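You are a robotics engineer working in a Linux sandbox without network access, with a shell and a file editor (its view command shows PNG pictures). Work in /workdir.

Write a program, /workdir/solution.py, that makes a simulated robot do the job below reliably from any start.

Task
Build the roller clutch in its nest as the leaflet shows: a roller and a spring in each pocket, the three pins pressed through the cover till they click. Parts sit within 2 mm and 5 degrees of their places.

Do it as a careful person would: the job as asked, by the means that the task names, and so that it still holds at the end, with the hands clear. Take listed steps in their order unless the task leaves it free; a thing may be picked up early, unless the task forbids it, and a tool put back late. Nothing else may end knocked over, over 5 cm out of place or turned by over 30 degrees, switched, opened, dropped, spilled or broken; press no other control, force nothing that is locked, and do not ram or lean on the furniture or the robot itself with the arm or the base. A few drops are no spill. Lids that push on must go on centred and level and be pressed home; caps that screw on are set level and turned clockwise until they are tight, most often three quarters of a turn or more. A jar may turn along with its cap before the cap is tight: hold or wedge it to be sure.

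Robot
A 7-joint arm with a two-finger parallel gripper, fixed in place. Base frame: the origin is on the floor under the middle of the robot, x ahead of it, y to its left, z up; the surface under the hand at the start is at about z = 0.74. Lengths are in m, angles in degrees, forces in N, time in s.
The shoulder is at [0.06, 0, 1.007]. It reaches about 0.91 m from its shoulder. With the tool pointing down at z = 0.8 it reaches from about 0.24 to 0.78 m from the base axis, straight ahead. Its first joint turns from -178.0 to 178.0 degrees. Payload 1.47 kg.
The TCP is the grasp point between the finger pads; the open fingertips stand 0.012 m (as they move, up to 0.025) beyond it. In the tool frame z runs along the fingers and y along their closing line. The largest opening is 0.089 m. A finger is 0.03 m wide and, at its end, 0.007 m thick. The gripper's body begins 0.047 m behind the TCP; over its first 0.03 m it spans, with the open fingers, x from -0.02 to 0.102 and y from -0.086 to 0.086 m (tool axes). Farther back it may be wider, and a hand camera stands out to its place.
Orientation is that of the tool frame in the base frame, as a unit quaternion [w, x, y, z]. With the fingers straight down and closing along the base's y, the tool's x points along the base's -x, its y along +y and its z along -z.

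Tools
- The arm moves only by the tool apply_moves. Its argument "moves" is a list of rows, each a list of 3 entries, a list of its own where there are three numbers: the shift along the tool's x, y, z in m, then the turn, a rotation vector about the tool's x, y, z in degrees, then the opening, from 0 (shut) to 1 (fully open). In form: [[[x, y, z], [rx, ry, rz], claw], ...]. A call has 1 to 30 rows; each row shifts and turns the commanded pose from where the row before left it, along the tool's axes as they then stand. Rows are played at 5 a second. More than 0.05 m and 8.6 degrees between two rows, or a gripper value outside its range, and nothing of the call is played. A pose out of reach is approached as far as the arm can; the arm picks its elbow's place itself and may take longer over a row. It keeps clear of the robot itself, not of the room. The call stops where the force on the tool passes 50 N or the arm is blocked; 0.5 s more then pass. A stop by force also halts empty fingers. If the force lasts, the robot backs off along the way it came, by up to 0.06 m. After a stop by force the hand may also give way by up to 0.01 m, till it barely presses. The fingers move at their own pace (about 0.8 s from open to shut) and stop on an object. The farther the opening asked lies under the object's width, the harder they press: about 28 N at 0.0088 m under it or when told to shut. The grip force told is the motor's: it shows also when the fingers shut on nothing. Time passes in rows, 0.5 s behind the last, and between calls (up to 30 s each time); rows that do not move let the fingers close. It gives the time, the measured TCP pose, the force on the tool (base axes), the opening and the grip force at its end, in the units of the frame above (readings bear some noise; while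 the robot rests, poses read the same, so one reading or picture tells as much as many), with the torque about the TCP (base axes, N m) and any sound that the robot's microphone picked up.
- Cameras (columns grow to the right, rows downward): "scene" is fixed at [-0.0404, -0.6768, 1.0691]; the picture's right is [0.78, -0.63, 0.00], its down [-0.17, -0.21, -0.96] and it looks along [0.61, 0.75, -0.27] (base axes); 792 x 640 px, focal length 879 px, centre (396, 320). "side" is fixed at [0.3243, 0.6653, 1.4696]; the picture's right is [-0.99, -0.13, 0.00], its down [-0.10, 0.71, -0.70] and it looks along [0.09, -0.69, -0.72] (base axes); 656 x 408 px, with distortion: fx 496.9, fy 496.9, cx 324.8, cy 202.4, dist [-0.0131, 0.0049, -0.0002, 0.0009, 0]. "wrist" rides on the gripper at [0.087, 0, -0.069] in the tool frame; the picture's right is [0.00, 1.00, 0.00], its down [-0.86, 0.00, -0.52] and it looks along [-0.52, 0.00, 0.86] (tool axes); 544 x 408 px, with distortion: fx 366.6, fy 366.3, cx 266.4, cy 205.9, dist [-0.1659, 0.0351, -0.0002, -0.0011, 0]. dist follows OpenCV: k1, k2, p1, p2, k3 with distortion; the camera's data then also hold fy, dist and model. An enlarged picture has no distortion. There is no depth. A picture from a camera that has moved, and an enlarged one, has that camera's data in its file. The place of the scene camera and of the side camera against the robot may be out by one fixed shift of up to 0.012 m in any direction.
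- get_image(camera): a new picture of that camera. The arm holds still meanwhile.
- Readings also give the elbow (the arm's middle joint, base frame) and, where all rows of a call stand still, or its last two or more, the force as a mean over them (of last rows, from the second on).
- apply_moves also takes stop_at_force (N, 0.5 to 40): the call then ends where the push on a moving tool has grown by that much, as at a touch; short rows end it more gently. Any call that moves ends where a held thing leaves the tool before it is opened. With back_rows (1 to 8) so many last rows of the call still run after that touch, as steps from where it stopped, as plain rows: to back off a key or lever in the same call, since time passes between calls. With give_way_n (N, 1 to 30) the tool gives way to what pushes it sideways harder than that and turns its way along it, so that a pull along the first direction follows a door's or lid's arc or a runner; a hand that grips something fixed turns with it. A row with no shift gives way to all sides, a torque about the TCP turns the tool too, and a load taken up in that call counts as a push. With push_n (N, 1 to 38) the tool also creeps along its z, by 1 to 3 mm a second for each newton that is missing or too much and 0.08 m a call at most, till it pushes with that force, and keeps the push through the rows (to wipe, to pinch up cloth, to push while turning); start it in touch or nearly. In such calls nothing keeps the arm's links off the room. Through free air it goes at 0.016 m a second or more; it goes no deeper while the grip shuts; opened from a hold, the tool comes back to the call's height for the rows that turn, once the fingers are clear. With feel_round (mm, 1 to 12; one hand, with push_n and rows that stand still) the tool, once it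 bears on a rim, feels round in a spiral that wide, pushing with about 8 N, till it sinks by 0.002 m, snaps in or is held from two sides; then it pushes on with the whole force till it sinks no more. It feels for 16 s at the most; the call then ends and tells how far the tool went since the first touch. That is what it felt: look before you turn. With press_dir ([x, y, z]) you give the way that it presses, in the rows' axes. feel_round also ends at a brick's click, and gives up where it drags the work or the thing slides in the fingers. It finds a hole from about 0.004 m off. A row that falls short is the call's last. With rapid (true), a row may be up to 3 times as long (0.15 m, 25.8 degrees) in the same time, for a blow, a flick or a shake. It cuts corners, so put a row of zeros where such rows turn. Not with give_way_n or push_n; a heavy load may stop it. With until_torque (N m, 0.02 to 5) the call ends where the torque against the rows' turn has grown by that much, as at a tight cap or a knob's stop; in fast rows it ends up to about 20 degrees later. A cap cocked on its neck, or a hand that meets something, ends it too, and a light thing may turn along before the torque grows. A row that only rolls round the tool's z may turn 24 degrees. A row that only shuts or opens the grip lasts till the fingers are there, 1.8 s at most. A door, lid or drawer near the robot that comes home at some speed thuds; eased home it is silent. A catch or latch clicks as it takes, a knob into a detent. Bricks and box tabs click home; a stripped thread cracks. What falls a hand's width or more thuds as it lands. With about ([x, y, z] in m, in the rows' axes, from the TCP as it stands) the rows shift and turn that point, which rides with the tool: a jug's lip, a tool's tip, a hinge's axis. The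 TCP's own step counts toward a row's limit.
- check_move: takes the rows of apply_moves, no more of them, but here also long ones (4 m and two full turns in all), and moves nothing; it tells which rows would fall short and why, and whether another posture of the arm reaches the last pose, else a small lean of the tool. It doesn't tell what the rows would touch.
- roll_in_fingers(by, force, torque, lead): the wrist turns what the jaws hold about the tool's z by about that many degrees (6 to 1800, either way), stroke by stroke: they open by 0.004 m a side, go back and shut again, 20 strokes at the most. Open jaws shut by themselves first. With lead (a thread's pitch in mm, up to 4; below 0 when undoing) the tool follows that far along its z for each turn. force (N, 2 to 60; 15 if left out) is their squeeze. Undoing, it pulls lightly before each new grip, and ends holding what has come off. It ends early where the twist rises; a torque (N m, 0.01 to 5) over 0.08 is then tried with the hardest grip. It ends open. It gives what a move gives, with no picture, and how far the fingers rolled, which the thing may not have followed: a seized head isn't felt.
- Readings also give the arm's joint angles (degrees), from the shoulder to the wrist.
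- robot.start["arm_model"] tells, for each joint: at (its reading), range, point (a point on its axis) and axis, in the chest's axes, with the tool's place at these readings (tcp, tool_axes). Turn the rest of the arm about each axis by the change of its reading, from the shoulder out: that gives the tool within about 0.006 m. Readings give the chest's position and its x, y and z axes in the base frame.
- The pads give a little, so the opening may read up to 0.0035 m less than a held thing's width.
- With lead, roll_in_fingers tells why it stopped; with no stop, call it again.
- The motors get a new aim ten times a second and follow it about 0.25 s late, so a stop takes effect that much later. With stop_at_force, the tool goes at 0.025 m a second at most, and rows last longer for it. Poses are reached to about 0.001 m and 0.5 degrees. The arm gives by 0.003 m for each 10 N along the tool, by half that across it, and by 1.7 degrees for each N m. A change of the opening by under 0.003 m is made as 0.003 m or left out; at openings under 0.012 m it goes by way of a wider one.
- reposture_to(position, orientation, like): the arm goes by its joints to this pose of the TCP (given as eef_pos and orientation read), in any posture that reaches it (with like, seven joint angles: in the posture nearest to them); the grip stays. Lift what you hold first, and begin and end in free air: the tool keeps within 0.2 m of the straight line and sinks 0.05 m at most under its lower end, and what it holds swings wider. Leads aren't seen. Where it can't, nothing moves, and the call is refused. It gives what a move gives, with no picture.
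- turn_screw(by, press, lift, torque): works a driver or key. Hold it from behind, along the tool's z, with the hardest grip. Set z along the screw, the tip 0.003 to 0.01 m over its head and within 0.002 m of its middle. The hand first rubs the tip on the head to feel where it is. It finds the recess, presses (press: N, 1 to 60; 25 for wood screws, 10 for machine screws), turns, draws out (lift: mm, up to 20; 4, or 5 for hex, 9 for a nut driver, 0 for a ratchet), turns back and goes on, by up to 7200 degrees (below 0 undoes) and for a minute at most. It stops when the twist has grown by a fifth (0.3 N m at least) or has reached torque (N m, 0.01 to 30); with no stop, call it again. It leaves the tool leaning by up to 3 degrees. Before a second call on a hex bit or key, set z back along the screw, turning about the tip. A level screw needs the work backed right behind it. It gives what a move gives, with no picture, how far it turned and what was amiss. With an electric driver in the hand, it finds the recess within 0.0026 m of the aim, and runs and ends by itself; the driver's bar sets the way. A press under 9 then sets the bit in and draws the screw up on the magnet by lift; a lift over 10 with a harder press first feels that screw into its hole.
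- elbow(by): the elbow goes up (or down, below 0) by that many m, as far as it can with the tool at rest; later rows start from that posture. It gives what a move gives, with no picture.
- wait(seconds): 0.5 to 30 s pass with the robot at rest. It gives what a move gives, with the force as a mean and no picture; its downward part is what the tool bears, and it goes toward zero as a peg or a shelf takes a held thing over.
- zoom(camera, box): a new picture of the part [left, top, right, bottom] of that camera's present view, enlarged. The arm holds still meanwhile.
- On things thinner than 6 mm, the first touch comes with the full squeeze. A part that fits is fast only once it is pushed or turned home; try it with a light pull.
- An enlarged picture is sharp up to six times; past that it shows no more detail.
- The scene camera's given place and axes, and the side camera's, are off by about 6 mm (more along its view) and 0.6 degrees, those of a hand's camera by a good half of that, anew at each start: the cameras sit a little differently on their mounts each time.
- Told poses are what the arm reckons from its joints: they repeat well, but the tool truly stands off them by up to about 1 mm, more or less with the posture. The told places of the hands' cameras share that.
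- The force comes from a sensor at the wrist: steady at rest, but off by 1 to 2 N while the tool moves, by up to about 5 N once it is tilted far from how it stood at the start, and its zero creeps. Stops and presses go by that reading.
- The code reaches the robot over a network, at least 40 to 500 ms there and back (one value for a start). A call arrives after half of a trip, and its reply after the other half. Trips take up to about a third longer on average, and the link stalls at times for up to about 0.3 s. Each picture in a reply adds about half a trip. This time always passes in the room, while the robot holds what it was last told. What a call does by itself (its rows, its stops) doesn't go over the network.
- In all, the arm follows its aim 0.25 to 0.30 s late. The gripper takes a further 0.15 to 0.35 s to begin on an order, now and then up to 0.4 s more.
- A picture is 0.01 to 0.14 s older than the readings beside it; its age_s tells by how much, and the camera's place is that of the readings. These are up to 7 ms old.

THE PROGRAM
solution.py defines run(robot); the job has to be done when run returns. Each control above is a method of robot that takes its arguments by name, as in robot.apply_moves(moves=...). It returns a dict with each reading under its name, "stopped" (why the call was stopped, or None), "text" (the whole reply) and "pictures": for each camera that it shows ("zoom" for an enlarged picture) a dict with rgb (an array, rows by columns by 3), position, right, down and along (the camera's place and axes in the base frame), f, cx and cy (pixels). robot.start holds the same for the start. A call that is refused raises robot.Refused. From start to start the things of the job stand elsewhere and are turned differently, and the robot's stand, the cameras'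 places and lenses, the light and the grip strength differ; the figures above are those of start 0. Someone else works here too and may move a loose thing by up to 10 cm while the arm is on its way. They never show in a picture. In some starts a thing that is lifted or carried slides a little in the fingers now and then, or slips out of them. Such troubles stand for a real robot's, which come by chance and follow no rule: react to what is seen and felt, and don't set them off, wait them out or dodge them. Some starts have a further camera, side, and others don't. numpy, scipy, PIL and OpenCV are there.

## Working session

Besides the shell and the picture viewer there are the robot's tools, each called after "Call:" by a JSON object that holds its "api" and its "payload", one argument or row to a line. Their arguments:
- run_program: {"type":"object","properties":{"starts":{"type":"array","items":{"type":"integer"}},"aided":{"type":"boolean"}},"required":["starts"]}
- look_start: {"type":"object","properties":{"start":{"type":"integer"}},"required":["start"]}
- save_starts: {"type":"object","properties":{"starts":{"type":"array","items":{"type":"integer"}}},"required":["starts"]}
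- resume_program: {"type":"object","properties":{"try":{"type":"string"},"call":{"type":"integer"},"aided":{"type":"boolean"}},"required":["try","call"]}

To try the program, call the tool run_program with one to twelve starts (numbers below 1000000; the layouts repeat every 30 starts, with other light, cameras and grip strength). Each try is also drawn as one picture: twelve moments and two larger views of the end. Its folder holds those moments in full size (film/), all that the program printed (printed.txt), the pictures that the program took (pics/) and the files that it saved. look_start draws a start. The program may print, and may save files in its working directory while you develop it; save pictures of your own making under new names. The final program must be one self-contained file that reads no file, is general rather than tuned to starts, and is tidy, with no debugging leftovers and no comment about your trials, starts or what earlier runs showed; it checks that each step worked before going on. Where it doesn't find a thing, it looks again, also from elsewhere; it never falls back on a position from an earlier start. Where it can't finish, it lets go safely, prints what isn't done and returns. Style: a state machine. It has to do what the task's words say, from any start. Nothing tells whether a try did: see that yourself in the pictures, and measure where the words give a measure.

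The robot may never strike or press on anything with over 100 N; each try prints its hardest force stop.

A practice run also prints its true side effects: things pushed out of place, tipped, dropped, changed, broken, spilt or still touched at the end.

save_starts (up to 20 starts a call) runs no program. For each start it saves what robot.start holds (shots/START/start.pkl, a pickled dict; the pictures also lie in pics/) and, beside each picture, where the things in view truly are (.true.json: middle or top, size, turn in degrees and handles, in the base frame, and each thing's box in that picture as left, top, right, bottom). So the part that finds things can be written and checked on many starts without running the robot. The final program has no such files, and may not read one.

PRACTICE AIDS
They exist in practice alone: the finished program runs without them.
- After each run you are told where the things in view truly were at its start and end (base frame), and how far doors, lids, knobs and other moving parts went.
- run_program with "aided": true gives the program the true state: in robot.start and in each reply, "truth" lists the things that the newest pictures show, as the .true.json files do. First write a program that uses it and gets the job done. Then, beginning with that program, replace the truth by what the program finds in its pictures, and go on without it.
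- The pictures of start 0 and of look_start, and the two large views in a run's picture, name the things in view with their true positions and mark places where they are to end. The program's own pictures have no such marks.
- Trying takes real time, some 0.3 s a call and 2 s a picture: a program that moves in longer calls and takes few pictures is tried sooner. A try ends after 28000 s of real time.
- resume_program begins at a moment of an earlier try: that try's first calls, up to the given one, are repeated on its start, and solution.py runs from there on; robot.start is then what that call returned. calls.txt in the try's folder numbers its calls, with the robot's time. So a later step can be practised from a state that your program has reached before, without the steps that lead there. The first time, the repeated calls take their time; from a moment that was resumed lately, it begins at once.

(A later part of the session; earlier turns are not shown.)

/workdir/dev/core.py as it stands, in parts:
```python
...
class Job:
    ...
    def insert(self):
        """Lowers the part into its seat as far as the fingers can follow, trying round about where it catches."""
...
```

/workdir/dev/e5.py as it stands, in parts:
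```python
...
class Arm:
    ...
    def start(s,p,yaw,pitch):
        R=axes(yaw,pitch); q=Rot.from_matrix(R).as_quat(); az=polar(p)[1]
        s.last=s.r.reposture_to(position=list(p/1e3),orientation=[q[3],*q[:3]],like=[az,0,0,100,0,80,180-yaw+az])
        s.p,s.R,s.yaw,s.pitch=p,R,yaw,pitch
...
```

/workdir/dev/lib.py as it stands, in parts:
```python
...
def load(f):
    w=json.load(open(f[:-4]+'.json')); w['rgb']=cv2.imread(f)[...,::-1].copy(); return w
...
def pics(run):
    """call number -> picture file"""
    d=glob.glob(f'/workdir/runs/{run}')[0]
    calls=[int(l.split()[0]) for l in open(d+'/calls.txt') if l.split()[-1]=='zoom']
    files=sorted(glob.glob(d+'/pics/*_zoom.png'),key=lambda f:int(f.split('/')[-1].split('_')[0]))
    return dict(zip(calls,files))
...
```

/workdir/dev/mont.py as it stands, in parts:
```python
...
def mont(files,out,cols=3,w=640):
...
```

```bash
cd /workdir && (dmesg 2>/dev/null | tail -5); for s in 16 17 18; do echo == $s; head -42 runs/016_start$s/log.txt | cut -c1-190; done
```

```text
== 16
find_housing #0 ring0
   #1 t3.1 apply_moves n12 {'rapid': True} p[541.4   0.5 249.7] e[0.9 0.5 0.3] w26.0 F[-0.6, -0.4, 0.4] J[10, -9, -9, 128, -2, 45, 1] 
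calibrate #4 ring0
   #5 t6.5 apply_moves n4 {'rapid': True} p[539.7  64.9 147.7] e[-0.2  0.4  0.3] w26.0 F[0.3, -0.4, 0.1] J[13, 8, -6, 121, 1, 50, 0] 
   #7 t9.6 apply_moves n8 {'rapid': True} p[577.4  96.6 150.8] e[ 0.2  0.3 -0.2] w26.0 F[-0.3, -0.1, -0.1] J[23, 15, -14, 110, 4, 54, 109] 
   #9 t12.1 apply_moves n5 {'rapid': True} p[533.8 128.4  96.4] e[-0.4  0.  -0.5] w26.0 F[-0.4, -0.7, 0.3] J[42, 16, -17, 123, -36, 45, 114] 
   #11 t15.5 apply_moves n6 {'rapid': True} p[497.5  59.4  97.6] e[-0.1 -0.3 -0.2] w26.0 F[-0.7, -0.4, 0.1] J[22, 1, -26, 153, -54, -6, 44] 
   #13 t17.6 apply_moves n6 {'rapid': True} p[498.5  58.3  97.2] e[-54.   58.5  -0.3] w26.0 F[-0.4, -0.8, 0.5] J[21, 1, -25, 153, -53, -7, 41] 
  NOTE 13 {'out of reach, approached as far as the arm can': "row 1 (row 1: the arm can't take that pose from this posture; short by 0.018 m and 16.0 degrees)"}
!! calibrate Mishap('the arm fell short')
recover #13 ring0
   #14 t19.3 apply_moves n3  p[498.6  58.3  97.3] e[0.1 0.  0.1] w34.0 F[-0.4, -1.0, 0.5] J[21, 1, -25, 153, -53, -7, 41] 
   #15 t20.8 apply_moves n2  p[497.2  58.4 150. ] e[-1.3  0.1  0. ] w34.0 F[-0.7, -0.7, 0.4] J[28, -11, -25, 156, -27, 4, 18] 
find_housing #15 ring0
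   #16 t22.4 apply_moves n4 {'rapid': True} p[539.    0.2 249.8] e[-1.5  0.2  0.4] w26.0 F[-0.1, -0.5, 0.1] J[34, -12, -33, 129, -10, 45, 7] 
calibrate #19 ring0
   #20 t25.8 apply_moves n4 {'rapid': True} p[540.1  64.4 146.9] e[ 0.5 -0.1 -0.6] w26.0 F[0.1, -0.4, 0.0] J[38, 9, -31, 120, 6, 51, -4] 
   #22 t28.9 apply_moves n8 {'rapid': True} p[577.1  96.  151.4] e[ 0.1 -0.2  0.4] w26.0 F[0.0, -0.3, 0.2] J[49, 19, -42, 110, 15, 55, 102] 
   #24 t31.4 apply_moves n5 {'rapid': True} p[534.7 128.6  96.8] e[ 0.6  0.3 -0.1] w26.0 F[-0.5, -0.9, 0.2] J[71, 22, -48, 125, -21, 40, 105] 
   #26 t34.6 apply_moves n6 {'rapid': True} p[496.6  59.6  97.6] e[-0.8 -0.3 -0.1] w26.0 F[-0.4, -1.0, 0.1] J[51, 1, -54, 153, -53, -7, 44] 
   #28 t36.7 apply_moves n6 {'rapid': True} p[496.9  58.7  97.3] e[-55.6  59.1  -0.3] w26.0 F[-0.5, -0.6, 0.2] J[47, 1, -50, 154, -48, -9, 37] 
  NOTE 28 {'out of reach, approached as far as the arm can': "row 1 (row 1: the arm can't take that pose from this posture; short by 0.018 m and 16.0 degrees)"}
!! calibrate Mishap('the arm fell short')
recover #28 ring0
   #29 t38.6 apply_moves n3  p[496.9  58.6  97.2] e[ 0.  -0.1 -0.1] w34.0 F[-0.4, -0.6, 0.2] J[47, 1, -50, 154, -48, -9, 37] 
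   #30 t40.0 apply_moves n2  p[495.9  59.  150.5] e[-1.   0.3  0.5] w34.0 F[-0.6, -0.6, 0.1] J[51, -15, -51, 153, -50, 8, 35] 
find_housing #30 ring0
   #31 t41.7 apply_moves n4 {'rapid': True} p[539.2   0.5 250. ] e[-1.2  0.5  0.6] w26.0 F[-0.3, -0.8, 0.2] J[64, -20, -59, 128, -25, 48, 18] 
calibrate #34 ring0
   #35 t45.2 apply_moves n4 {'rapid': True} p[539.3  64.4 147.5] e[-0.4  0.1  0.2] w26.0 F[-0.1, -0.1, -0.1] J[68, 17, -64, 120, 19, 53, -14] 
   #37 t48.4 apply_moves n8 {'rapid': True} p[576.9  96.2 150.7] e[-0.2 -0.2 -0.4] w26.0 F[0.1, -0.3, 0.0] J[72, 40, -75, 108, 43, 66, 83] 
   #39 t50.9 elbow n0 {'by': 0.3} p[576.8  96.5 150.6] e[-0.2  0.2 -0.3] w26.0 F[0.0, -0.1, -0.1] J[33, 16, -24, 110, 7, 54, 107] 
   #40 t52.8 apply_moves n5 {'rapid': True} p[534.  129.2  97.4] e[-0.3  0.9  0.3] w26.0 F[-0.3, -0.8, 0.3] J[49, 16, -25, 124, -33, 44, 112] 
   #42 t56.1 apply_moves n6 {'rapid': True} p[497.1  60.   96.9] e[-0.5  0.2 -0.6] w26.0 F[-0.8, -0.7, 0.3] J[27, 1, -30, 153, -51, -7, 42] 
   #44 t60.5 apply_moves n6 {'rapid': True} p[553.   -0.6  98.1] e[ 0.5 -0.4  0.5] w26.0 F[-0.3, -0.2, 0.2] J[-84, 67, 82, 122, -48, 52, -56] 
   #46 t63.7 elbow n0 {'by': 0.3} p[553.5  -0.5  98.1] e[ 0.8 -0.1  0.3] w26.0 F[-0.4, 0.3, 0.4] J[-27, 16, 17, 123, 36, 46, -114] 
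   #47 t65.5 apply_moves n5 {'rapid': True} p[580.2  42.8 151.8] e[-0.4  0.  -0. ] w26.0 F[-0.4, -0.3, -0.1] J[-11, 15, 17, 111, -5, 53, -108] 
   #49 t68.2 apply_moves n6 {'rapid': True} p[542.2  36.  116.4] e[-0.6  0.2 -0.4] w26.0 F[-0.1, -0.4, 0.2] J[-5, 11, 10, 122, -2, 46, -46] 
   #51 t71.1 apply_moves n7 {'rapid': True} p[535.   92.9 116.2] e[-0.3  0.3 -0.6] w26.0 F[-0.2, -0.5, -0.1] J[6, 11, 4, 123, 0, 45, 49] 
!! calibrate Mishap('the housing is not clearly seen')
recover #52 ring0
   #53 t73.5 apply_moves n3  p[535.   92.8 116.2] e[-0.2  0.1 -0.4] w34.0 F[-0.1, -0.6, -0.1] J[6, 11, 4, 123, 0, 45, 49] 
== 17
find_housing #0 ring0
   #1 t3.1 apply_moves n12 {'rapid': True} p[541.   -0.  249.9] e[0.6 0.  0.5] w25.9 F[0.2, 0.1, -0.1] J[10, -9, -10, 128, -2, 45, 2] 
calibrate #4 ring0
   #5 t5.6 apply_moves n4 {'rapid': True} p[536.  -28.  148.1] e[-0.  -0.2  0.1] w25.6 F[0.0, 0.1, -0.1] J[8, 7, -12, 122, 2, 50, -1] 
   #7 t8.3 apply_moves n8 {'rapid': True} p[576.8  -3.6 149.4] e[ 0.2  0.1 -0.1] w25.6 F[0.1, -0.1, -0.3] J[17, 14, -19, 113, 6, 53, 108] 
   #9 t10.4 apply_moves n5 {'rapid': True} p[547.5  38.2  95.9] e[-0.3  0.1  0.2] w25.6 F[0.4, -0.3, -0.2] J[36, 16, -23, 124, -34, 44, 113] 
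   #11 t13.2 apply_moves n6 {'rapid': True} p[495.9 -22.8  93.8] e[-0.6 -0.2 -0.5] w25.9 F[0.2, -0.1, 0.2] J[17, 2, -33, 151, -67, -7, 56] 
   #13 t17.1 apply_moves n6 {'rapid': True} p[535.7 -93.4  93.9] e[0.1 0.6 0.2] w25.9 F[0.1, -0.3, 0.0] J[-96, 67, 82, 123, -48, 52, -56] 
   #15 t19.8 elbow n0 {'by': 0.3} p[536.5 -94.2  94.3] e[ 0.9 -0.5  0.5] w25.9 F[0.3, 0.1, 0.1] J[-43, 16, 22, 124, 35, 45, -114] 
   #16 t21.6 apply_moves n5 {'rapid': True} p[570.9 -56.4 147.1] e[-0.6  0.7 -0.8] w25.9 F[0.0, -0.2, -0.2] J[-26, 14, 21, 114, -7, 52, -107] 
   #18 t23.8 apply_moves n6 {'rapid': True} p[532.8 -57.  112.6] e[-0.2 -0.2 -0.4] w25.9 F[0.2, 0.0, 0.1] J[-20, 10, 14, 124, -4, 45, -45] 
   #20 t26.4 apply_moves n7 {'rapid': True} p[536.2   0.8 112.4] e[-0.3  0.3 -0.6] w25.9 F[0.0, -0.1, 0.1] J[-7, 10, 7, 124, -2, 45, 50] 
!! calibrate Mishap('the housing is not clearly seen')
recover #21 ring0
   #22 t28.5 apply_moves n3  p[536.2   0.6 112.4] e[-0.2 -0.  -0.4] w33.6 F[0.2, 0.0, 0.1] J[-7, 10, 7, 124, -2, 45, 50] 
   #23 t29.6 apply_moves n2  p[536.    1.1 149.8] e[-0.3  0.5 -0.2] w33.6 F[0.2, 0.2, -0.1] J[-7, 6, 7, 122, -1, 50, 49] 
find_housing #23 ring0
   #24 t31.3 apply_moves n5 {'rapid': True} p[540.    0.9 249.5] e[-0.5  0.9  0.1] w25.9 F[0.1, -0.3, 0.2] J[-6, -10, 6, 129, 0, 44, 0] 
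calibrate #27 ring0
   #28 t33.8 apply_moves n4 {'rapid': True} p[535.5 -32.7 150.4] e[-0.1 -0.5 -0.5] w25.9 F[0.2, -0.2, 0.0] J[-7, 6, 4, 122, -1, 50, 0] 
   #30 t36.6 apply_moves n8 {'rapid': True} p[576.   -8.2 154.2] e[-0.3  0.2 -0.2] w25.9 F[0.2, 0.0, 0.1] J[2, 13, -3, 112, 0, 54, 112] 
   #32 t38.7 apply_moves n5 {'rapid': True} p[545.9  32.7  99.9] e[ 0.6  0.1 -0.3] w25.9 F[0.1, -0.1, 0.0] J[17, 14, -2, 124, -40, 48, 118] 
   #34 t41.4 apply_moves n6 {'rapid': True} p[496.1 -27.3  99. ] e[-0.  -0.1 -0.2] w25.9 F[0.2, 0.0, 0.1] J[0, 0, -16, 152, -63, -6, 52] 
   #36 t43.1 apply_moves n6 {'rapid': True} p[497.7 -29.   97.7] e[-37.4  69.6   0.6] w25.9 F[0.0, 0.0, 0.4] J[0, 1, -16, 152, -63, -9, 50] 
  NOTE 36 {'out of reach, approached as far as the arm can': "row 1 (row 1: the arm can't take that pose from this posture; short by 0.018 m and 15.0 degrees)"}
!! calibrate Mishap('the arm fell short')
recover #36 ring0
   #37 t44.8 apply_moves n3  p[497.7 -29.   97.8] e[0.  0.  0.1] w33.9 F[-0.1, 0.0, 0.4] J[0, 1, -16, 152, -63, -9, 50] 
   #38 t46.4 apply_moves n2  p[497. -29. 150.] e[-0.7 -0.   0. ] w33.9 F[0.0, 0.0, 0.1] J[25, -13, -36, 156, -34, 4, 22] 
find_housing #38 ring0
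   #39 t47.9 apply_moves n4 {'rapid': True} p[539.7  -0.3 249.7] e[-0.8 -0.3  0.3] w25.9 F[0.0, 0.0, 0.0] J[41, -12, -39, 128, -12, 45, 9] 
calibrate #42 ring0
   #43 t50.4 apply_moves n4 {'rapid': True} p[536.1 -31.3 151.5] e[ 0.4  0.5 -0. ] w25.9 F[-0.1, 0.0, 0.3] J[39, 8, -44, 122, 7, 51, -5] 
   #45 t53.2 apply_moves n8 {'rapid': True} p[576.8  -9.  153.9] e[-0.  -0.6  0.2] w25.9 F[0.1, -0.1, 0.1] J[50, 22, -56, 112, 22, 56, 97] 
   #47 t55.3 apply_moves n5 {'rapid': True} p[546.1  32.7  99.9] e[0.2 0.  0.4] w25.9 F[0.0, -0.3, 0.1] J[74, 29, -62, 126, -7, 38, 94] 
   #49 t57.4 elbow n0 {'by': 0.3} p[546.4  32.8  99.5] e[ 0.4  0.1 -0.1] w25.9 F[0.0, -0.3, 0.3] J[26, 14, -12, 124, -38, 46, 116] 
   #50 t59.9 apply_moves n6 {'rapid': True} p[495.9 -27.   98.7] e[-0.3  0.3 -0.9] w25.9 F[0.0, -0.3, 0.5] J[10, 0, -25, 153, -60, -6, 49] 
   #52 t61.4 apply_moves n6 {'rapid': True} p[496.3 -27.6  99.2] e[-38.6  71.1   1. ] w25.9 F[0.1, -0.3, 0.3] J[9, 0, -25, 153, -59, -7, 47] 
  NOTE 52 {'out of reach, approached as far as the arm can': "row 1 (row 1: the arm can't take that pose from this posture; short by 0.018 m and 16.0 degrees)"}
!! calibrate Mishap('the arm fell short')
recover #52 ring0
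   #53 t63.1 apply_moves n3  p[496.3 -27.5  99.2] e[0.  0.1 0. ] w33.9 F[0.0, -0.2, 0.3] J[9, 0, -25, 153, -59, -7, 47] 
== 18
find_housing #0 ring0
   #1 t3.1 apply_moves n12 {'rapid': True} p[540.9   0.1 249.1] e[ 0.4  0.1 -0.3] w25.7 F[0.3, -0.4, -0.1] J[9, -9, -9, 128, -2, 44, 1] 
calibrate #4 ring0
   #5 t5.9 apply_moves n4 {'rapid': True} p[538.7  63.7 140.7] e[ 0.3  0.3 -0.1] w25.7 F[0.2, -0.3, 0.2] J[13, 8, -5, 121, 1, 50, 0] 
   #7 t8.7 apply_moves n8 {'rapid': True} p[572.   95.8 142.3] e[-0.7  0.2 -0.1] w25.7 F[0.3, -0.2, 0.5] J[23, 15, -14, 112, 4, 52, 109] 
   #9 t11.0 apply_moves n5 {'rapid': True} p[533.9 133.   88.5] e[-0.1  0.   0.4] w25.7 F[0.6, -0.3, 0.0] J[42, 17, -17, 123, -36, 44, 115] 
   #11 t13.4 apply_moves n6 {'rapid': True} p[497.6  60.   87.9] e[-0.1  0.2  0. ] w25.7 F[0.4, -0.1, 0.4] J[25, 5, -32, 145, -89, -9, 78] 
   #13 t16.0 apply_moves n6 {'rapid': True} p[552.6  -0.5  87.3] e[-0.3 -0.4 -0.4] w25.7 F[0.3, -0.1, -0.1] J[3, 46, -31, 89, -121, -68, 49] 
   #15 t18.3 apply_moves n5 {'rapid': True} p[583.   43.5 142.4] e[ 0.5 -0.1  0.4] w25.7 F[0.3, -0.4, 0.1] J[22, 52, -40, 63, -148, -75, 48] 
   #17 t20.7 apply_moves n6 {'rapid': True} p[545.4  36.4 107.7] e[-0.3 -0.1  0.1] w25.7 F[0.4, 0.1, 0.1] J[35, 50, -55, 83, -136, -68, 101] 
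   #19 t23.1 apply_moves n7 {'rapid': True} p[536.9  89.5 107.1] e[ 0.7 -2.3 -0.6] w25.7 F[0.5, 0.0, -0.1] J[51, 81, -94, 88, -98, -94, 175] 
  NOTE 19 {'out of reach, approached as far as the arm can': 'row 5 (row 5: joint 6, 7 at its end (1 is at the shoulder); short by 0.003 m and 4.0 degrees)'}
!! calibrate Mishap('the arm fell short')
recover #19 ring0
   #20 t24.9 apply_moves n3  p[536.9  89.4 107. ] e[ 0.  -0.1 -0.1] w33.5 F[0.6, -0.2, -0.1] J[51, 81, -94, 88, -98, -94, 175] 
   #21 t26.1 apply_moves n2  p[535.4  87.8 128.7] e[ -1.5  -1.8 -21.3] w33.5 F[0.6, -0.2, 0.1] J[51, 78, -94, 88, -101, -94, 175] 
  NOTE 21 {'out of reach, approached as far as the arm can': 'row 2 (row 2: joint 6, 7 at its end (1 is at the shoulder); short by 0.022 m and 0.0 degrees)'}
   #22 t27.1 apply_moves n5  p[533.6  86.6 146.6] e[  -1.8   -1.2 -123.4] w33.5 F[0.7, -0.3, 0.1] J[51, 75, -94, 87, -103, -94, 175] 
  NOTE 22 {'out of reach, approached as far as the arm can': 'row 1 (row 1: joint 6, 7 at its end (1 is at the shoulder); short by 0.01 m and 0.0 degrees)'}
   #23 t31.5 reposture_to n0  p[453.2  72.1 279.5] e[-80.4 -14.5 132.9] w33.5 F[0.6, -0.2, 0.3] J[11, -15, 0, 124, 0, 70, 0] 
find_housing #23 ring0
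   #24 t33.1 apply_moves n4 {'rapid': True} p[540.7  -0.1 249. ] e[ 0.2 -0.1 -0.4] w25.7 F[0.3, -0.3, 0.0] J[6, -9, -5, 128, -1, 45, 0] 
calibrate #27 ring0
   #28 t35.8 apply_moves n4 {'rapid': True} p[538.2  64.2 141.1] e[-0.3  1.   0.1] w25.7 F[0.6, -0.1, 0.3] J[9, 8, -2, 121, 0, 50, 0] 
   #30 t38.6 apply_moves n8 {'rapid': True} p[571.9  96.  142.5] e[-0.7  0.6  0. ] w25.7 F[0.5, -0.1, 0.4] J[20, 15, -10, 112, 3, 52, 109] 
   #32 t40.8 apply_moves n5 {'rapid': True} p[534.  132.9  88.8] e[-0.4  0.   0.5] w25.7 F[0.7, -0.6, 0.3] J[36, 16, -11, 123, -38, 45, 116] 
   #34 t43.2 apply_moves n6 {'rapid': True} p[498.2  59.1  88.6] e[ 0.5 -0.5  0.7] w25.7 F[0.8, -0.1, 0.0] J[17, 5, -24, 147, -82, -9, 70] 
   #36 t46.9 apply_moves n6 {'rapid': True} p[552.9  -0.4  86.9] e[-0.1 -0.1 -0.9] w25.7 F[0.8, 0.0, 0.3] J[-83, 67, 81, 122, -48, 51, -56] 
   #38 t49.5 elbow n0 {'by': 0.3} p[553.2  -0.7  87.1] e[ 0.2 -0.4 -0.3] w25.7 F[0.6, -0.4, -0.1] J[-47, 21, 38, 124, 26, 41, -108] 
   #39 t51.4 apply_moves n5 {'rapid': True} p[582.6  44.9 142.4] e[-0.   1.3  0.1] w25.7 F[0.1, -0.4, 0.2] J[-26, 18, 34, 111, -13, 53, -103] 
   #41 t53.9 apply_moves n6 {'rapid': True} p[545.5  36.3 108.1] e[-0.4 -0.3  0.6] w25.7 F[0.5, -0.2, 0.1] J[-20, 13, 25, 122, -8, 45, -42] 
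   #43 t56.5 apply_moves n7 {'rapid': True} p[535.2  92.2 107.5] e[-0.7 -0.  -0.3] w25.7 F[0.5, -0.1, 0.1] J[-4, 12, 16, 123, -5, 45, 51] 
  calib 8 [-0.42 -0.04 -2.64] [ 0.07 -0.32 -0.03] [568.19  69.4    0.03] 90.4157306957359
   #45 t59.8 apply_moves n10 {'rapid': False} p[568.6  68.9  68.6] e[ 0.4 -0.5 -0.5] w65.5 F[0.6, -0.1, 0.1] J[-12, 22, 21, 117, -12, 41, 8] 
   #46 t62.1 apply_moves n11 {'stop_at_force': 3} p[568.9  69.1  63.6] e[ 0.7 -0.3  4. ] w65.5 F[0.6, -0.2, 0.2] J[-12, 22, 20, 117, -12, 41, 8] stopped in row 8: the force on the tool chang
   #47 t63.5 apply_moves n3 {'rapid': False} p[567.3  70.1 124. ] e[-0.9  0.7 -0.1] w65.5 F[0.7, 0.0, 0.0] J[-13, 16, 22, 115, -8, 49, 5] 
  origin [  0.     0.   739.39]
survey #47 ring0
   #48 t65.2 apply_moves n4  p[566.5  69.5 240.4] e[-1.3 -0.1  0.4] w65.5 F[0.4, 0.0, 0.3] J[-13, 8, 23, 105, -3, 66, 2] 
   #49 t67.8 apply_moves n9 {'rapid': True} p[ 276.7 -190.3  258.1] e[-0.2 -0.2 -1.2] w25.7 F[0.5, 0.1, 0.1] J[-40, -45, 0, 151, 0, 66, 0] 
   #52 t70.1 apply_moves n4 {'rapid': True} p[344.  -49.4 260.1] e[-0.3 -0.4  0.9] w25.7 F[0.5, 0.0, -0.2] J[-20, -46, 8, 151, 7, 66, -7] 
   #55 t72.4 apply_moves n4 {'rapid': True} p[327.  106.3 259.5] e[-1.1 -0.2  0.3] w25.7 F[0.7, -0.2, -0.1] J[-2, -48, 18, 150, 16, 68, -15] 
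```

```bash
cd /workdir && python3 - <<'E'
import pickle,numpy as np
for s in range(30):
    d=pickle.load(open(f'shots/{s}/start.pkl','rb'))
    print(s,d['chest position'],d['eef_pos'],np.int32(d['joint angles']).tolist(),d['elbow'])
print(d['arm_model'])
E
for s in 9 8 1 14; do grep -A14 "^calibrate" runs/016_start$s/log.txt | head -12 | cut -c1-160; done
```

```text
0 [-0.0001, -0.0001, 1.007] [0.5334, -0.0214, 1.0267] [-107, -51, 73, 104, 48, 93, 141] [0.175, 0.1948, 1.2009]
1 [0.0002, 0.0, 1.007] [0.3657, 0.3277, 1.0168] [46, -5, 0, 114, 0, 70, -133] [0.0761, 0.0179, 1.3041]
2 [-0.0001, 0.0002, 1.0071] [0.4239, 0.1468, 1.0005] [69, -22, -41, 127, -15, 70, -144] [0.0659, -0.082, 1.293]
3 [0.0001, 0.0001, 1.007] [0.2939, 0.2719, 1.016] [48, -23, 0, 131, 0, 71, -131] [0.015, -0.0499, 1.2969]
4 [0.0001, 0.0001, 1.007] [0.4598, 0.0513, 1.0076] [51, -18, -39, 124, -12, 70, -161] [0.052, -0.065, 1.2971]
5 [-0.0, -0.0001, 1.007] [0.4259, 0.3164, 1.0452] [40, 0, 0, 103, 0, 76, -139] [0.1031, 0.037, 1.2991]
6 [-0.0002, -0.0, 1.0071] [0.2628, 0.3661, 1.0853] [60, -11, 0, 109, 0, 81, -118] [0.0559, -0.0059, 1.305]
7 [0.0002, 0.0, 1.0069] [0.3607, 0.1375, 1.1066] [64, -33, -27, 119, -14, 90, -139] [0.03, -0.1191, 1.2781]
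8 [-0.0, -0.0001, 1.0071] [0.397, -0.2374, 1.0422] [-40, -13, 4, 118, 1, 74, 143] [0.052, 0.013, 1.3039]
9 [-0.0001, 0.0001, 1.0068] [0.3361, 0.1368, 1.0584] [61, -38, -25, 131, -15, 84, -136] [0.0121, -0.137, 1.2669]
10 [0.0, -0.0001, 1.007] [0.3901, -0.2146, 1.0609] [-40, -16, 6, 118, 1, 78, 145] [0.0381, 0.0271, 1.3032]
11 [0.0, -0.0001, 1.007] [0.4041, -0.0897, 1.0923] [-95, -50, 49, 116, 36, 99, 128] [0.12, 0.2, 1.2201]
12 [-0.0001, 0.0, 1.0069] [0.2934, 0.3014, 1.0373] [51, -19, 0, 124, 0, 74, -127] [0.031, -0.0359, 1.3011]
13 [0.0002, -0.0001, 1.0069] [0.413, -0.2089, 1.0268] [-39, -13, 8, 120, 2, 72, 147] [0.0521, 0.0171, 1.3041]
14 [-0.0001, 0.0002, 1.0069] [0.3908, -0.0208, 1.075] [81, -61, -47, 121, -41, 104, -138] [0.062, -0.2419, 1.1799]
15 [0.0001, 0.0001, 1.0069] [0.3974, -0.2845, 1.0974] [-32, -7, -7, 103, 0, 83, 140] [0.0701, -0.0139, 1.3041]
16 [0.0002, -0.0, 1.0071] [0.4491, 0.2816, 1.0038] [34, 0, 1, 109, 0, 69, -144] [0.1059, 0.033, 1.2989]
17 [0.0002, -0.0001, 1.0071] [0.4326, 0.3129, 1.0135] [37, 1, 2, 107, 0, 71, -139] [0.107, 0.0389, 1.2981]
18 [-0.0, -0.0, 1.0068] [0.3729, 0.2984, 0.9979] [41, -8, 1, 120, 0, 67, -136] [0.0671, 0.0081, 1.3043]
19 [0.0, 0.0001, 1.0071] [0.4128, -0.2341, 1.0943] [-36, -10, 2, 107, 0, 83, 146] [0.0599, 0.0032, 1.3049]
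20 [-0.0, 0.0, 1.007] [0.4013, 0.3519, 1.0952] [44, 2, 1, 92, 0, 84, -134] [0.1061, 0.047, 1.297]
21 [-0.0001, 0.0001, 1.0071] [0.4318, -0.1787, 1.0446] [-39, -13, 12, 117, 2, 75, 151] [0.054, 0.0199, 1.3039]
22 [0.0, -0.0001, 1.007] [0.449, 0.2888, 1.0438] [34, 1, 2, 103, 0, 75, -143] [0.1062, 0.0339, 1.2991]
23 [0.0001, -0.0, 1.007] [0.2274, 0.3033, 1.0728] [59, -25, 1, 124, 0, 81, -119] [0.0182, -0.068, 1.294]
24 [-0.0001, 0.0, 1.007] [0.4534, -0.136, 1.0167] [-42, -12, 21, 121, 4, 70, 156] [0.0611, 0.0261, 1.3043]
25 [0.0, 0.0, 1.0071] [0.4601, -0.0885, 1.0213] [-47, -15, 31, 121, 8, 72, 160] [0.0559, 0.0442, 1.3011]
26 [0.0001, -0.0001, 1.0071] [0.3313, 0.3557, 1.0191] [51, -6, 1, 114, 0, 71, -127] [0.073, 0.0178, 1.3042]
27 [-0.0002, -0.0001, 1.007] [0.4525, -0.1958, 1.0112] [-43, -7, 16, 117, 2, 69, 151] [0.078, 0.003, 1.304]
28 [-0.0, -0.0002, 1.007] [0.3534, 0.3708, 1.0109] [50, 0, 1, 110, 0, 70, -128] [0.0899, 0.0379, 1.3011]
29 [0.0001, -0.0, 1.0069] [0.4165, 0.2013, 1.0414] [65, -16, -31, 118, -8, 75, -143] [0.069, -0.0458, 1.3011]
{'at': [65.11, -16.06, -31.33, 118.66, -8.51, 75.36, -143.02], 'range': [[-175.0, 175.0], [-116.0, 118.0], [-175.0, 175.0], [-3.0, 181.0], [-175.0, 175.0], [-95.0, 178.0], [-175.0, 175.0]], 'point': [[0.06, 0.0, 0.0], [0.06, 0.0, 0.0], [0.0259, -0.0735, 0.2816], [0.0688, -0.0459, 0.294], [0.356, 0.1558, 0.2813], [0.356, 0.1558, 0.2813], [0.4166, 0.2015, 0.1842]], 'axis': [[0.0, 0.0, 1.0], [-0.9071, 0.4208, 0.0], [-0.1164, -0.2509, 0.961], [-0.5646, 0.8128, 0.1438], [0.7729, 0.5817, -0.2535], [-0.6012, 0.7991, 0.0007], [-0.001, 0.0002, -1.0]], 'slides': [False, False, False, False, False, False, False], 'tcp': [0.4164, 0.2015, 0.0344], 'tool_axes': [[-1.0, 0.0004, 0.001], [0.0004, 1.0, 0.0002], [-0.001, 0.0002, -1.0]]}
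calibrate #4 ring0
   #5 t5.1 apply_moves n5 {'rapid': True} p[588.4 114.8 142.8] e[-0.1  0.6 -0.3] w26.3 F[0.2, 0.3, -0.2] J[29, 19, -19, 107, 8, 54, -5] 
   #7 t7.5 apply_moves n8 {'rapid': True} p[619.  148.2 145.3] e[-0.3 -0.1  0.4] w26.3 F[0.0, 0.1, 0.3] J[43, 29, -34, 96, 19, 59, 100] 
   #9 t9.2 apply_moves n5 {'rapid': True} p[583.8 179.   91.1] e[0.1 0.6 0.4] w26.3 F[-0.1, -0.2, -0.4] J[64, 31, -40, 111, -14, 42, 98] 
   #11 t10.5 elbow n0 {'by': 0.3} p[583.7 178.8  90.7] e[-0.1  0.2 -0.2] w26.3 F[0.0, 0.4, 0.2] J[57, 29, -32, 111, -21, 43, 102] 
   #12 t12.5 apply_moves n6 {'rapid': True} p[551.7 106.3  89.9] e[ 0.5  0.2 -0.3] w26.3 F[-0.4, 0.0, -0.4] J[6, 10, 0, 144, -33, -5, 28] 
   #14 t14.9 apply_moves n6 {'rapid': True} p[606.2  50.7  89.8] e[ 0.3 -0.7  0.3] w26.3 F[0.1, 0.3, 0.0] J[-64, 55, 69, 111, -29, 45, -68] 
   #16 t16.8 elbow n0 {'by': 0.3} p[606.5  50.4  90. ] e[ 0.5 -0.7  0.4] w26.3 F[-0.2, -0.1, -0.1] J[-29, 27, 28, 112, 25, 44, -105] 
   #17 t18.4 apply_moves n5 {'rapid': True} p[630.2  94.4 143.7] e[ 0.3  0.7 -0. ] w26.3 F[-0.3, -0.2, 0.1] J[-10, 26, 23, 97, -12, 58, -104] 
   #19 t20.4 apply_moves n6 {'rapid': True} p[593.6  82.6 109.3] e[-0.6  0.7 -0.7] w26.3 F[0.0, -0.2, 0.3] J[-3, 21, 12, 109, -5, 49, -44] 
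   #21 t22.7 apply_moves n7 {'rapid': True} p[580.4 140.6 110.3] e[-0.3  0.1  0.5] w26.3 F[0.1, 0.0, -0.1] J[14, 20, 0, 110, 0, 48, 48] 
  calib 8 [ 3.33 -0.85 -0.65] [ 0.16 -0.13 -0.41] [617.72 118.24   0.12] 89.9519305136728
calibrate #4 ring0
   #5 t4.9 apply_moves n4 {'rapid': True} p[542.2 -28.3 140.7] e[-0.4  0.4 -0.5] w25.5 F[0.0, -0.1, -0.2] J[-11, 8, 8, 121, -1, 50, 1] 
   #7 t7.3 apply_moves n8 {'rapid': True} p[581.2  -3.7 140.4] e[ 0.3  0.8 -0.3] w25.5 F[0.2, -0.4, -0.1] J[1, 15, -1, 112, 0, 52, 112] 
   #9 t9.3 apply_moves n5 {'rapid': True} p[546.4  37.1  87.4] e[-0.1  0.2  0.4] w25.5 F[-0.4, -0.4, 0.3] J[17, 16, -2, 124, -41, 47, 119] 
   #11 t11.3 apply_moves n6 {'rapid': True} p[498.  -29.3  88.4] e[-0.3 -1.   0.5] w25.5 F[0.2, -0.5, 0.1] J[0, 4, -17, 146, -88, -8, 76] 
   #13 t13.6 apply_moves n6 {'rapid': True} p[543.2 -95.1  87.8] e[-0.2  0.  -0.3] w25.5 F[0.1, -0.1, 0.2] J[-14, 44, -21, 88, -128, -64, 53] 
   #15 t16.2 apply_moves n5 {'rapid': True} p[579.6 -55.1 141.1] e[ 0.4 -0.2 -1.3] w25.5 F[-0.1, -0.2, -0.1] J[8, 49, -30, 63, -155, -73, 52] 
   #17 t19.3 apply_moves n6 {'rapid': True} p[539.9 -54.5 106.6] e[0.2 0.6 0.9] w25.5 F[-0.1, -0.1, -0.1] J[19, 45, -44, 84, -145, -64, 106] 
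   #19 t22.1 apply_moves n7 {'rapid': True} p[542.8  -3.  105.8] e[-0.8 -3.5  0.1] w25.5 F[0.1, -0.1, 0.1] J[40, 81, -94, 90, -98, -94, 175] 
  NOTE 19 {'out of reach, approached as far as the arm can': 'row 5 (row 5: joint 6, 7 at its end (1 is at the shoulder); short by 0.003 m and 3.0 degrees)'}
  calib 8 [-1.    3.27 -2.18] [ 0.14 -0.15 -0.05] [568.6  -29.52  -0.22] 89.92663754301444
   #21 t25.8 apply_moves n10 {'rapid': False} p[568.3 -28.2  68.8] e[-0.3  1.3 -0.1] w65.5 F[0.1, -0.1, -0.2] J[31, 71, -75, 79, -111, -79, 139] 
calibrate #4 ring0
   #5 t5.5 apply_moves n4 {'rapid': True} p[543.7 111.9 144.8] e[ 0.2  0.8 -0.1] w25.7 F[0.1, -0.2, -0.5] J[19, 10, -6, 118, 1, 51, 0] 
   #7 t8.2 apply_moves n8 {'rapid': True} p[575.4 146.4 144.3] e[-0.  -0.6  0.2] w25.7 F[-0.3, 0.0, -0.2] J[33, 18, -19, 108, 7, 54, 107] 
   #9 t10.2 apply_moves n5 {'rapid': True} p[525.9 175.2  89.7] e[ 0.4  0.1 -0.1] w25.7 F[-0.2, -0.4, 0.0] J[50, 18, -20, 122, -34, 44, 113] 
   #11 t12.9 apply_moves n6 {'rapid': True} p[498.8  99.7  91.8] e[ 0.  -0.3 -0.2] w25.7 F[-0.2, -0.3, -0.3] J[20, 3, -19, 150, -59, -7, 50] 
   #13 t16.4 apply_moves n6 {'rapid': True} p[562.9  49.2  92.5] e[-0.7  0.2  0.3] w25.7 F[0.0, -0.6, -0.9] J[-76, 66, 80, 119, -46, 51, -57] 
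   #15 t18.7 elbow n0 {'by': 0.3} p[563.4  48.8  92.3] e[ 0.1 -0.3 -0. ] w25.7 F[0.1, -0.1, -0.9] J[-44, 23, 42, 122, 22, 41, -105] 
   #16 t20.4 apply_moves n5 {'rapid': True} p[586.9 100.9 147.2] e[0.4 0.6 0.4] w25.7 F[0.0, -0.1, -0.8] J[-22, 21, 37, 108, -15, 55, -102] 
   #18 t22.7 apply_moves n6 {'rapid': True} p[546.5  91.2 109.7] e[0.4 0.  0.5] w25.7 F[0.0, -0.2, -0.5] J[-15, 15, 27, 120, -9, 46, -41] 
   #20 t25.1 apply_moves n7 {'rapid': True} p[537.7 144.2 109.5] e[ 0.3 -0.1  0.2] w25.7 F[-0.7, 0.3, -0.7] J[0, 14, 16, 119, -5, 46, 52] 
  calib 8 [-3.21  4.53  2.01] [0.16 0.07 0.01] [567.13 120.55  -0.12] 90.06985551581758
   #22 t28.3 apply_moves n10 {'rapid': False} p[567.2 120.7  68.8] e[ 0.1  0.1 -0.2] w65.5 F[-0.5, -0.1, -0.2] J[-4, 23, 19, 115, -11, 43, 8] 
calibrate #4 ring0
   #5 t5.8 apply_moves n5 {'rapid': True} p[541.5 157.6 146.5] e[-0.2  0.8 -0. ] w25.7 F[-0.2, 0.3, -0.1] J[63, 17, -48, 115, 16, 53, -11] 
   #7 t8.4 apply_moves n8 {'rapid': True} p[571.9 195.3 148.8] e[-0.5 -0.1 -0.4] w25.7 F[0.1, 0.4, 0.0] J[73, 35, -63, 103, 35, 63, 89] 
   #9 t10.5 elbow n0 {'by': 0.3} p[572.4 195.  149.3] e[ 0.2 -0.3  0.3] w25.7 F[0.4, 0.4, 0.1] J[26, 19, -6, 105, 2, 55, 111] 
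   #10 t12.2 apply_moves n5 {'rapid': True} p[517.8 223.4  95.4] e[-0.7  0.4  0.2] w25.7 F[0.1, 0.4, 0.2] J[43, 18, -7, 119, -38, 47, 115] 
   #12 t14.9 apply_moves n6 {'rapid': True} p[497.8 144.5  95.6] e[-0.4  0.3 -0.9] w25.7 F[-0.1, 0.3, 0.0] J[8, 4, 0, 150, -47, -6, 38] 
   #14 t17.9 apply_moves n6 {'rapid': True} p[568.2  94.3  96.3] e[ 0.2 -0.6  0.1] w25.7 F[-0.1, 0.1, 0.1] J[-68, 62, 78, 117, -40, 49, -60] 
   #16 t20.2 elbow n0 {'by': 0.3} p[568.9  94.9  96.3] e[0.8 0.3 0.1] w25.7 F[-0.4, 0.4, 0.0] J[-34, 23, 37, 119, 24, 43, -105] 
   #17 t21.9 apply_moves n5 {'rapid': True} p[590.  147.6 148.3] e[ 0.1  0.2 -0.5] w25.7 F[0.1, 0.1, 0.2] J[-13, 23, 32, 104, -14, 57, -102] 
   #19 t24.0 apply_moves n6 {'rapid': True} p[551.  138.2 113.6] e[-0.8 -0.6 -1. ] w25.7 F[-0.2, 0.3, -0.1] J[-6, 16, 23, 116, -8, 48, -41] 
   #21 t26.4 apply_moves n7 {'rapid': True} p[537.  188.9 114.7] e[-0.3  0.6  0. ] w25.7 F[-0.2, 0.4, 0.4] J[10, 16, 12, 116, -4, 47, 51] 
  calib 8 [-5.31  1.34  3.74] [ 0.14  0.17 -0.18] [567.6  169.96   2.18] 90.30190856321921
```

```bash
cd /workdir && ls runs/016_start16/ runs/016_start16/pics | head -60; grep -n "calib " runs/016_start1[678]/log.txt runs/016_start{1,8,9,14,15,19,6,11,12}/log.txt
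```

```text
runs/016_start16/:
calls.txt
film
film.png
log.txt
o0144_part0.jpg
o0144_part1.jpg
o0144_part2.jpg
o0148_part0.jpg
o0148_part1.jpg
o0201_part0.jpg
o0201_part1.jpg
o0201_part2.jpg
o0257_part0.jpg
o0257_part1.jpg
o0257_part2.jpg
o0312_part0.jpg
o0312_part1.jpg
o0312_part2.jpg
o0322_part0.jpg
o0322_part1.jpg
pics
printed.txt
solution.py

runs/016_start16/pics:
000_scene.json
000_scene.png
000_side.json
000_side.png
000_wrist.json
000_wrist.png
002_zoom.json
002_zoom.png
003_zoom.json
003_zoom.png
004_zoom.json
004_zoom.png
007_zoom.json
007_zoom.png
009_zoom.json
009_zoom.png
012_zoom.json
012_zoom.png
014_zoom.json
014_zoom.png
020_zoom.json
020_zoom.png
022_zoom.json
022_zoom.png
023_zoom.json
023_zoom.png
025_zoom.json
025_zoom.png
028_zoom.json
028_zoom.png
030_zoom.json
030_zoom.png
033_zoom.json
033_zoom.png
runs/016_start16/log.txt:69:  calib 7 [-2.8   0.4   6.56] [ 0.35  0.63 -0.01] [568.17  64.43   4.98] 104.89280922519725
runs/016_start17/log.txt:57:  calib 6 [-2.57 -2.83  3.47] [0.36 0.96 0.05] [566.91 -35.08   4.48] 104.3568468918169
runs/016_start18/log.txt:33:  calib 8 [-0.42 -0.04 -2.64] [ 0.07 -0.32 -0.03] [568.19  69.4    0.03] 90.4157306957359
runs/016_start1/log.txt:13:  calib 8 [-3.21  4.53  2.01] [0.16 0.07 0.01] [567.13 120.55  -0.12] 90.06985551581758
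runs/016_start8/log.txt:13:  calib 8 [-1.    3.27 -2.18] [ 0.14 -0.15 -0.05] [568.6  -29.52  -0.22] 89.92663754301444
runs/016_start9/log.txt:14:  calib 8 [ 3.33 -0.85 -0.65] [ 0.16 -0.13 -0.41] [617.72 118.24   0.12] 89.9519305136728
runs/016_start14/log.txt:14:  calib 8 [-5.31  1.34  3.74] [ 0.14  0.17 -0.18] [567.6  169.96   2.18] 90.30190856321921
runs/016_start15/log.txt:13:  calib 8 [ 1.55 -0.57 -2.12] [ 0.14 -0.02 -0.14] [567.99  70.74  -0.51] 89.86948502597478
runs/016_start19/log.txt:13:  calib 8 [-0.42  0.59  1.48] [ 0.26 -0.01  0.13] [668.3   19.63   0.36] 89.92418729673035
runs/016_start6/log.txt:13:  calib 8 [-0.99 -3.64 -3.73] [ 0.12  0.1  -0.14] [567.98 119.54   0.19] 90.15468592349339
runs/016_start11/log.txt:14:  calib 8 [-0.64  2.55 -1.96] [ 0.17  0.06 -0.  ] [568.11 220.34   0.14] 90.08973258967389
runs/016_start12/log.txt:14:  calib 8 [ 2.19 -1.97  4.68] [ 0.02  0.1  -0.25] [568.8  219.58   0.54] 30.088506078490887
```

```bash
cd /workdir && cat dev/ortho.py | head -40; cat dev/lib.py; cat dev/show.py; python3 dev/show.py 016_start16 3 500 2 3 4 6 8 10
```

```text
import sys,re; sys.path.insert(0,'/workdir/dev')
import core; from core import *; from lib import *
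def surveys(run):
    T,H,view=run_setup(run,core); P=pics(run); out=[]
    L=T.splitlines()
    st=[(g[1],int(g[2])) for g in re.finditer(r'^(\w+) #(\d+) ',T,re.M)]
    for (a,n),(b,m) in zip(st,st[1:]):
        if a=='survey': out.append([k for k in P if n<k<=m])
    return T,H,view,out
def ortho(views,z=0,res=1.0,x=(230,930),y=(-700,800)):
    X,Y=np.meshgrid(np.arange(x[1],x[0],-res),np.arange(y[1],y[0],-res),indexing='ij')
    G=np.dstack([X,Y,X*0+z]); im=np.zeros((*X.shape,3),np.uint8); best=np.full(X.shape,9.)
    for v in views:
        px=v.project(G); d=G-v.camera.p; c=np.hypot(d[...,0],d[...,1])/-d[...,2]
        ok=v.shows(px)&(c<best); im[ok]=v.lookup(v.rgb,px)[ok][:,::-1]; best[ok]=c[ok]
    return im,G
if __name__=='__main__':
    ims=[]
    for run in sys.argv[1:]:
        T,H,view,S=surveys(run); V=[view(n) for n in S[0]]
        y=(H.p[1]-620,H.p[1]+560)
        im,G=ortho(V,res=1.6,y=y); b=Bench(H,V); b.learn(V)
        larger=[]
        for kind in('ring','race','cover'):
            f=find_large(V,kind,grown(shrunk(b.bare,8),SHAPES[kind].radius+22)&(from_point(H.p)>70)&b.zone)
            if f and f.score>.33: larger.append(f)
        b.settle(larger)
        h=b.heights[cell_of(G)]; hm=cv2.applyColorMap(np.uint8(np.clip(h*3.2,0,255)),cv2.COLORMAP_JET); hm[h==0]=0
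        ims.append(np.hstack([im,cv2.addWeighted(im,.5,hm,.5,0)]))
    cv2.imwrite('/workdir/pics/a.png',np.vstack(ims))
import json,glob,cv2,numpy as np,pickle
def load(f):
    w=json.load(open(f[:-4]+'.json')); w['rgb']=cv2.imread(f)[...,::-1].copy(); return w
NAMES={'clutch roller':'roller','accordion spring':'spring','bronze thrust ring':'ring','inner race':'race','clutch cover':'cover','locking pin':'pin'}
def truth(s):
    T={}
    for f in glob.glob(f'/workdir/shots/{s%30}/pics/*.true.json'):
        for t in json.load(open(f))['things']:
            if t['name'] in NAMES: T[tuple(t['centre'])]=(NAMES[t['name']],np.array(t['centre'])*1e3-[0,0,740],t['yaw'],t['tilt'])
    return list(T.values())
def draw(v,shape,pose,im=None,col=(0,0,255)):
    im=v.rgb[...,::-1].copy() if im is None else im
    for u in v.trace(shape,pose)[1]: cv2.circle(im,tuple(np.int32(u*16)),14,col,-1,cv2.LINE_AA,4)
    return im
np.set_printoptions(precision=2,suppress=True,linewidth=150)
def pics(run):
    """call number -> picture file"""
    d=glob.glob(f'/workdir/runs/{run}')[0]
    calls=[int(l.split()[0]) for l in open(d+'/calls.txt') if l.split()[-1]=='zoom']
    files=sorted(glob.glob(d+'/pics/*_zoom.png'),key=lambda f:int(f.split('/')[-1].split('_')[0]))
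    return dict(zip(calls,files))
def run_setup(run,core):
    import re
    T=open(glob.glob(f'/workdir/runs/{run}')[0]+'/log.txt').read()
    g=re.search(r'calib \d+ \[(.*?)\] \[(.*?)\] \[(.*?)\] (\S+)',T); f=lambda s:np.array([float(x) for x in s.split()])
    err=core.Pose(f(g[1]),core.turn(*f(g[2]))); org=f(re.search(r'origin \[(.*?)\]',T)[1])
    H=core.Pose(f(g[3])*(1,1,0),core.turn(z=float(g[4]))); P=pics(run)
    def view(n):
        v=core.View(load(P[min(k for k in P if k>=n)]),err,org)
        for box in core.hand_boxes(26)[:6]: v.hide(v.tool(list(core.product(*zip(*box)))))
        return v
    return T,H,view
import sys,os; sys.path.insert(0,'/workdir/dev')
from lib import *; from mont import mont
run,cols,w=sys.argv[1],int(sys.argv[2]),int(sys.argv[3]); P=pics(run); fs=[]
for a in sys.argv[4:]:
    n=min(k for k in P if k>=int(a)); im=cv2.imread(P[n]); cv2.putText(im,str(n),(4,24),0,0.8,(0,255,255),2); fs.append(im)
if os.path.exists('/workdir/pics/a.png'): os.remove('/workdir/pics/a.png')
mont(fs,'/workdir/pics/a.png',cols,w); print(fs[0].shape)
(410, 544, 3)
```

View /workdir/pics/a.png

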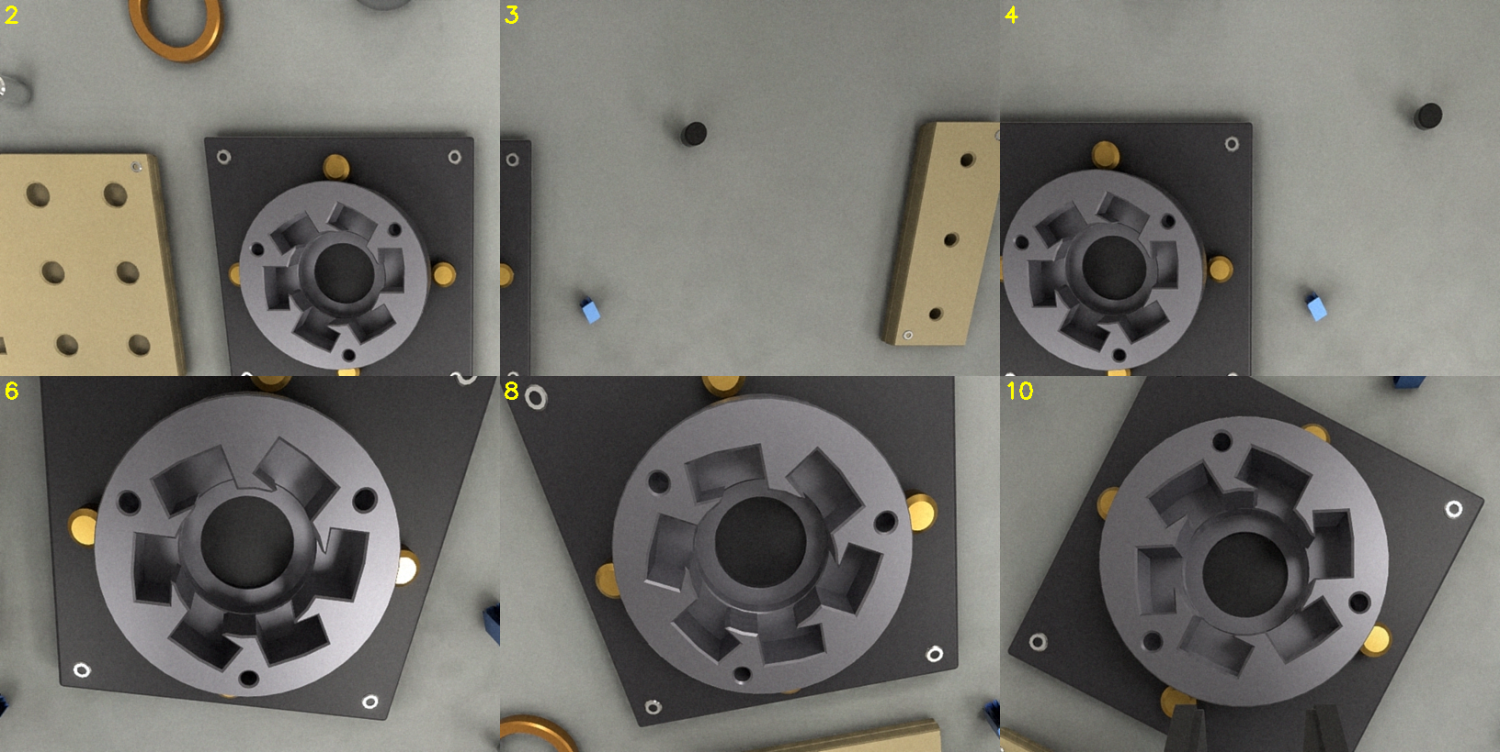

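```bash
cd /workdir && python3 - <<'E'
import sys; sys.path.insert(0,'dev')
from lib import *; from mont import mont
fs=[]
for r in ['016_start9','016_start18','016_start16','016_start17','016_start19','016_start12']:
    P=pics(r); n=min(k for k in P if k>=6); im=cv2.imread(P[n]); cv2.putText(im,r,(4,24),0,0.8,(0,255,255),2); fs.append(im)
mont(fs,'pics/b.png',3,540)
E
```

```text
Traceback (most recent call last):
  File "<stdin>", line 5, in <module>
  File "/workdir/dev/lib.py", line 19, in pics
    calls=[int(l.split()[0]) for l in open(d+'/calls.txt') if l.split()[-1]=='zoom']
                                      ~~~~^^^^^^^^^^^^^^^^
FileNotFoundError: [Errno 2] No such file or directory: '/workdir/runs/016_start19/calls.txt'
```

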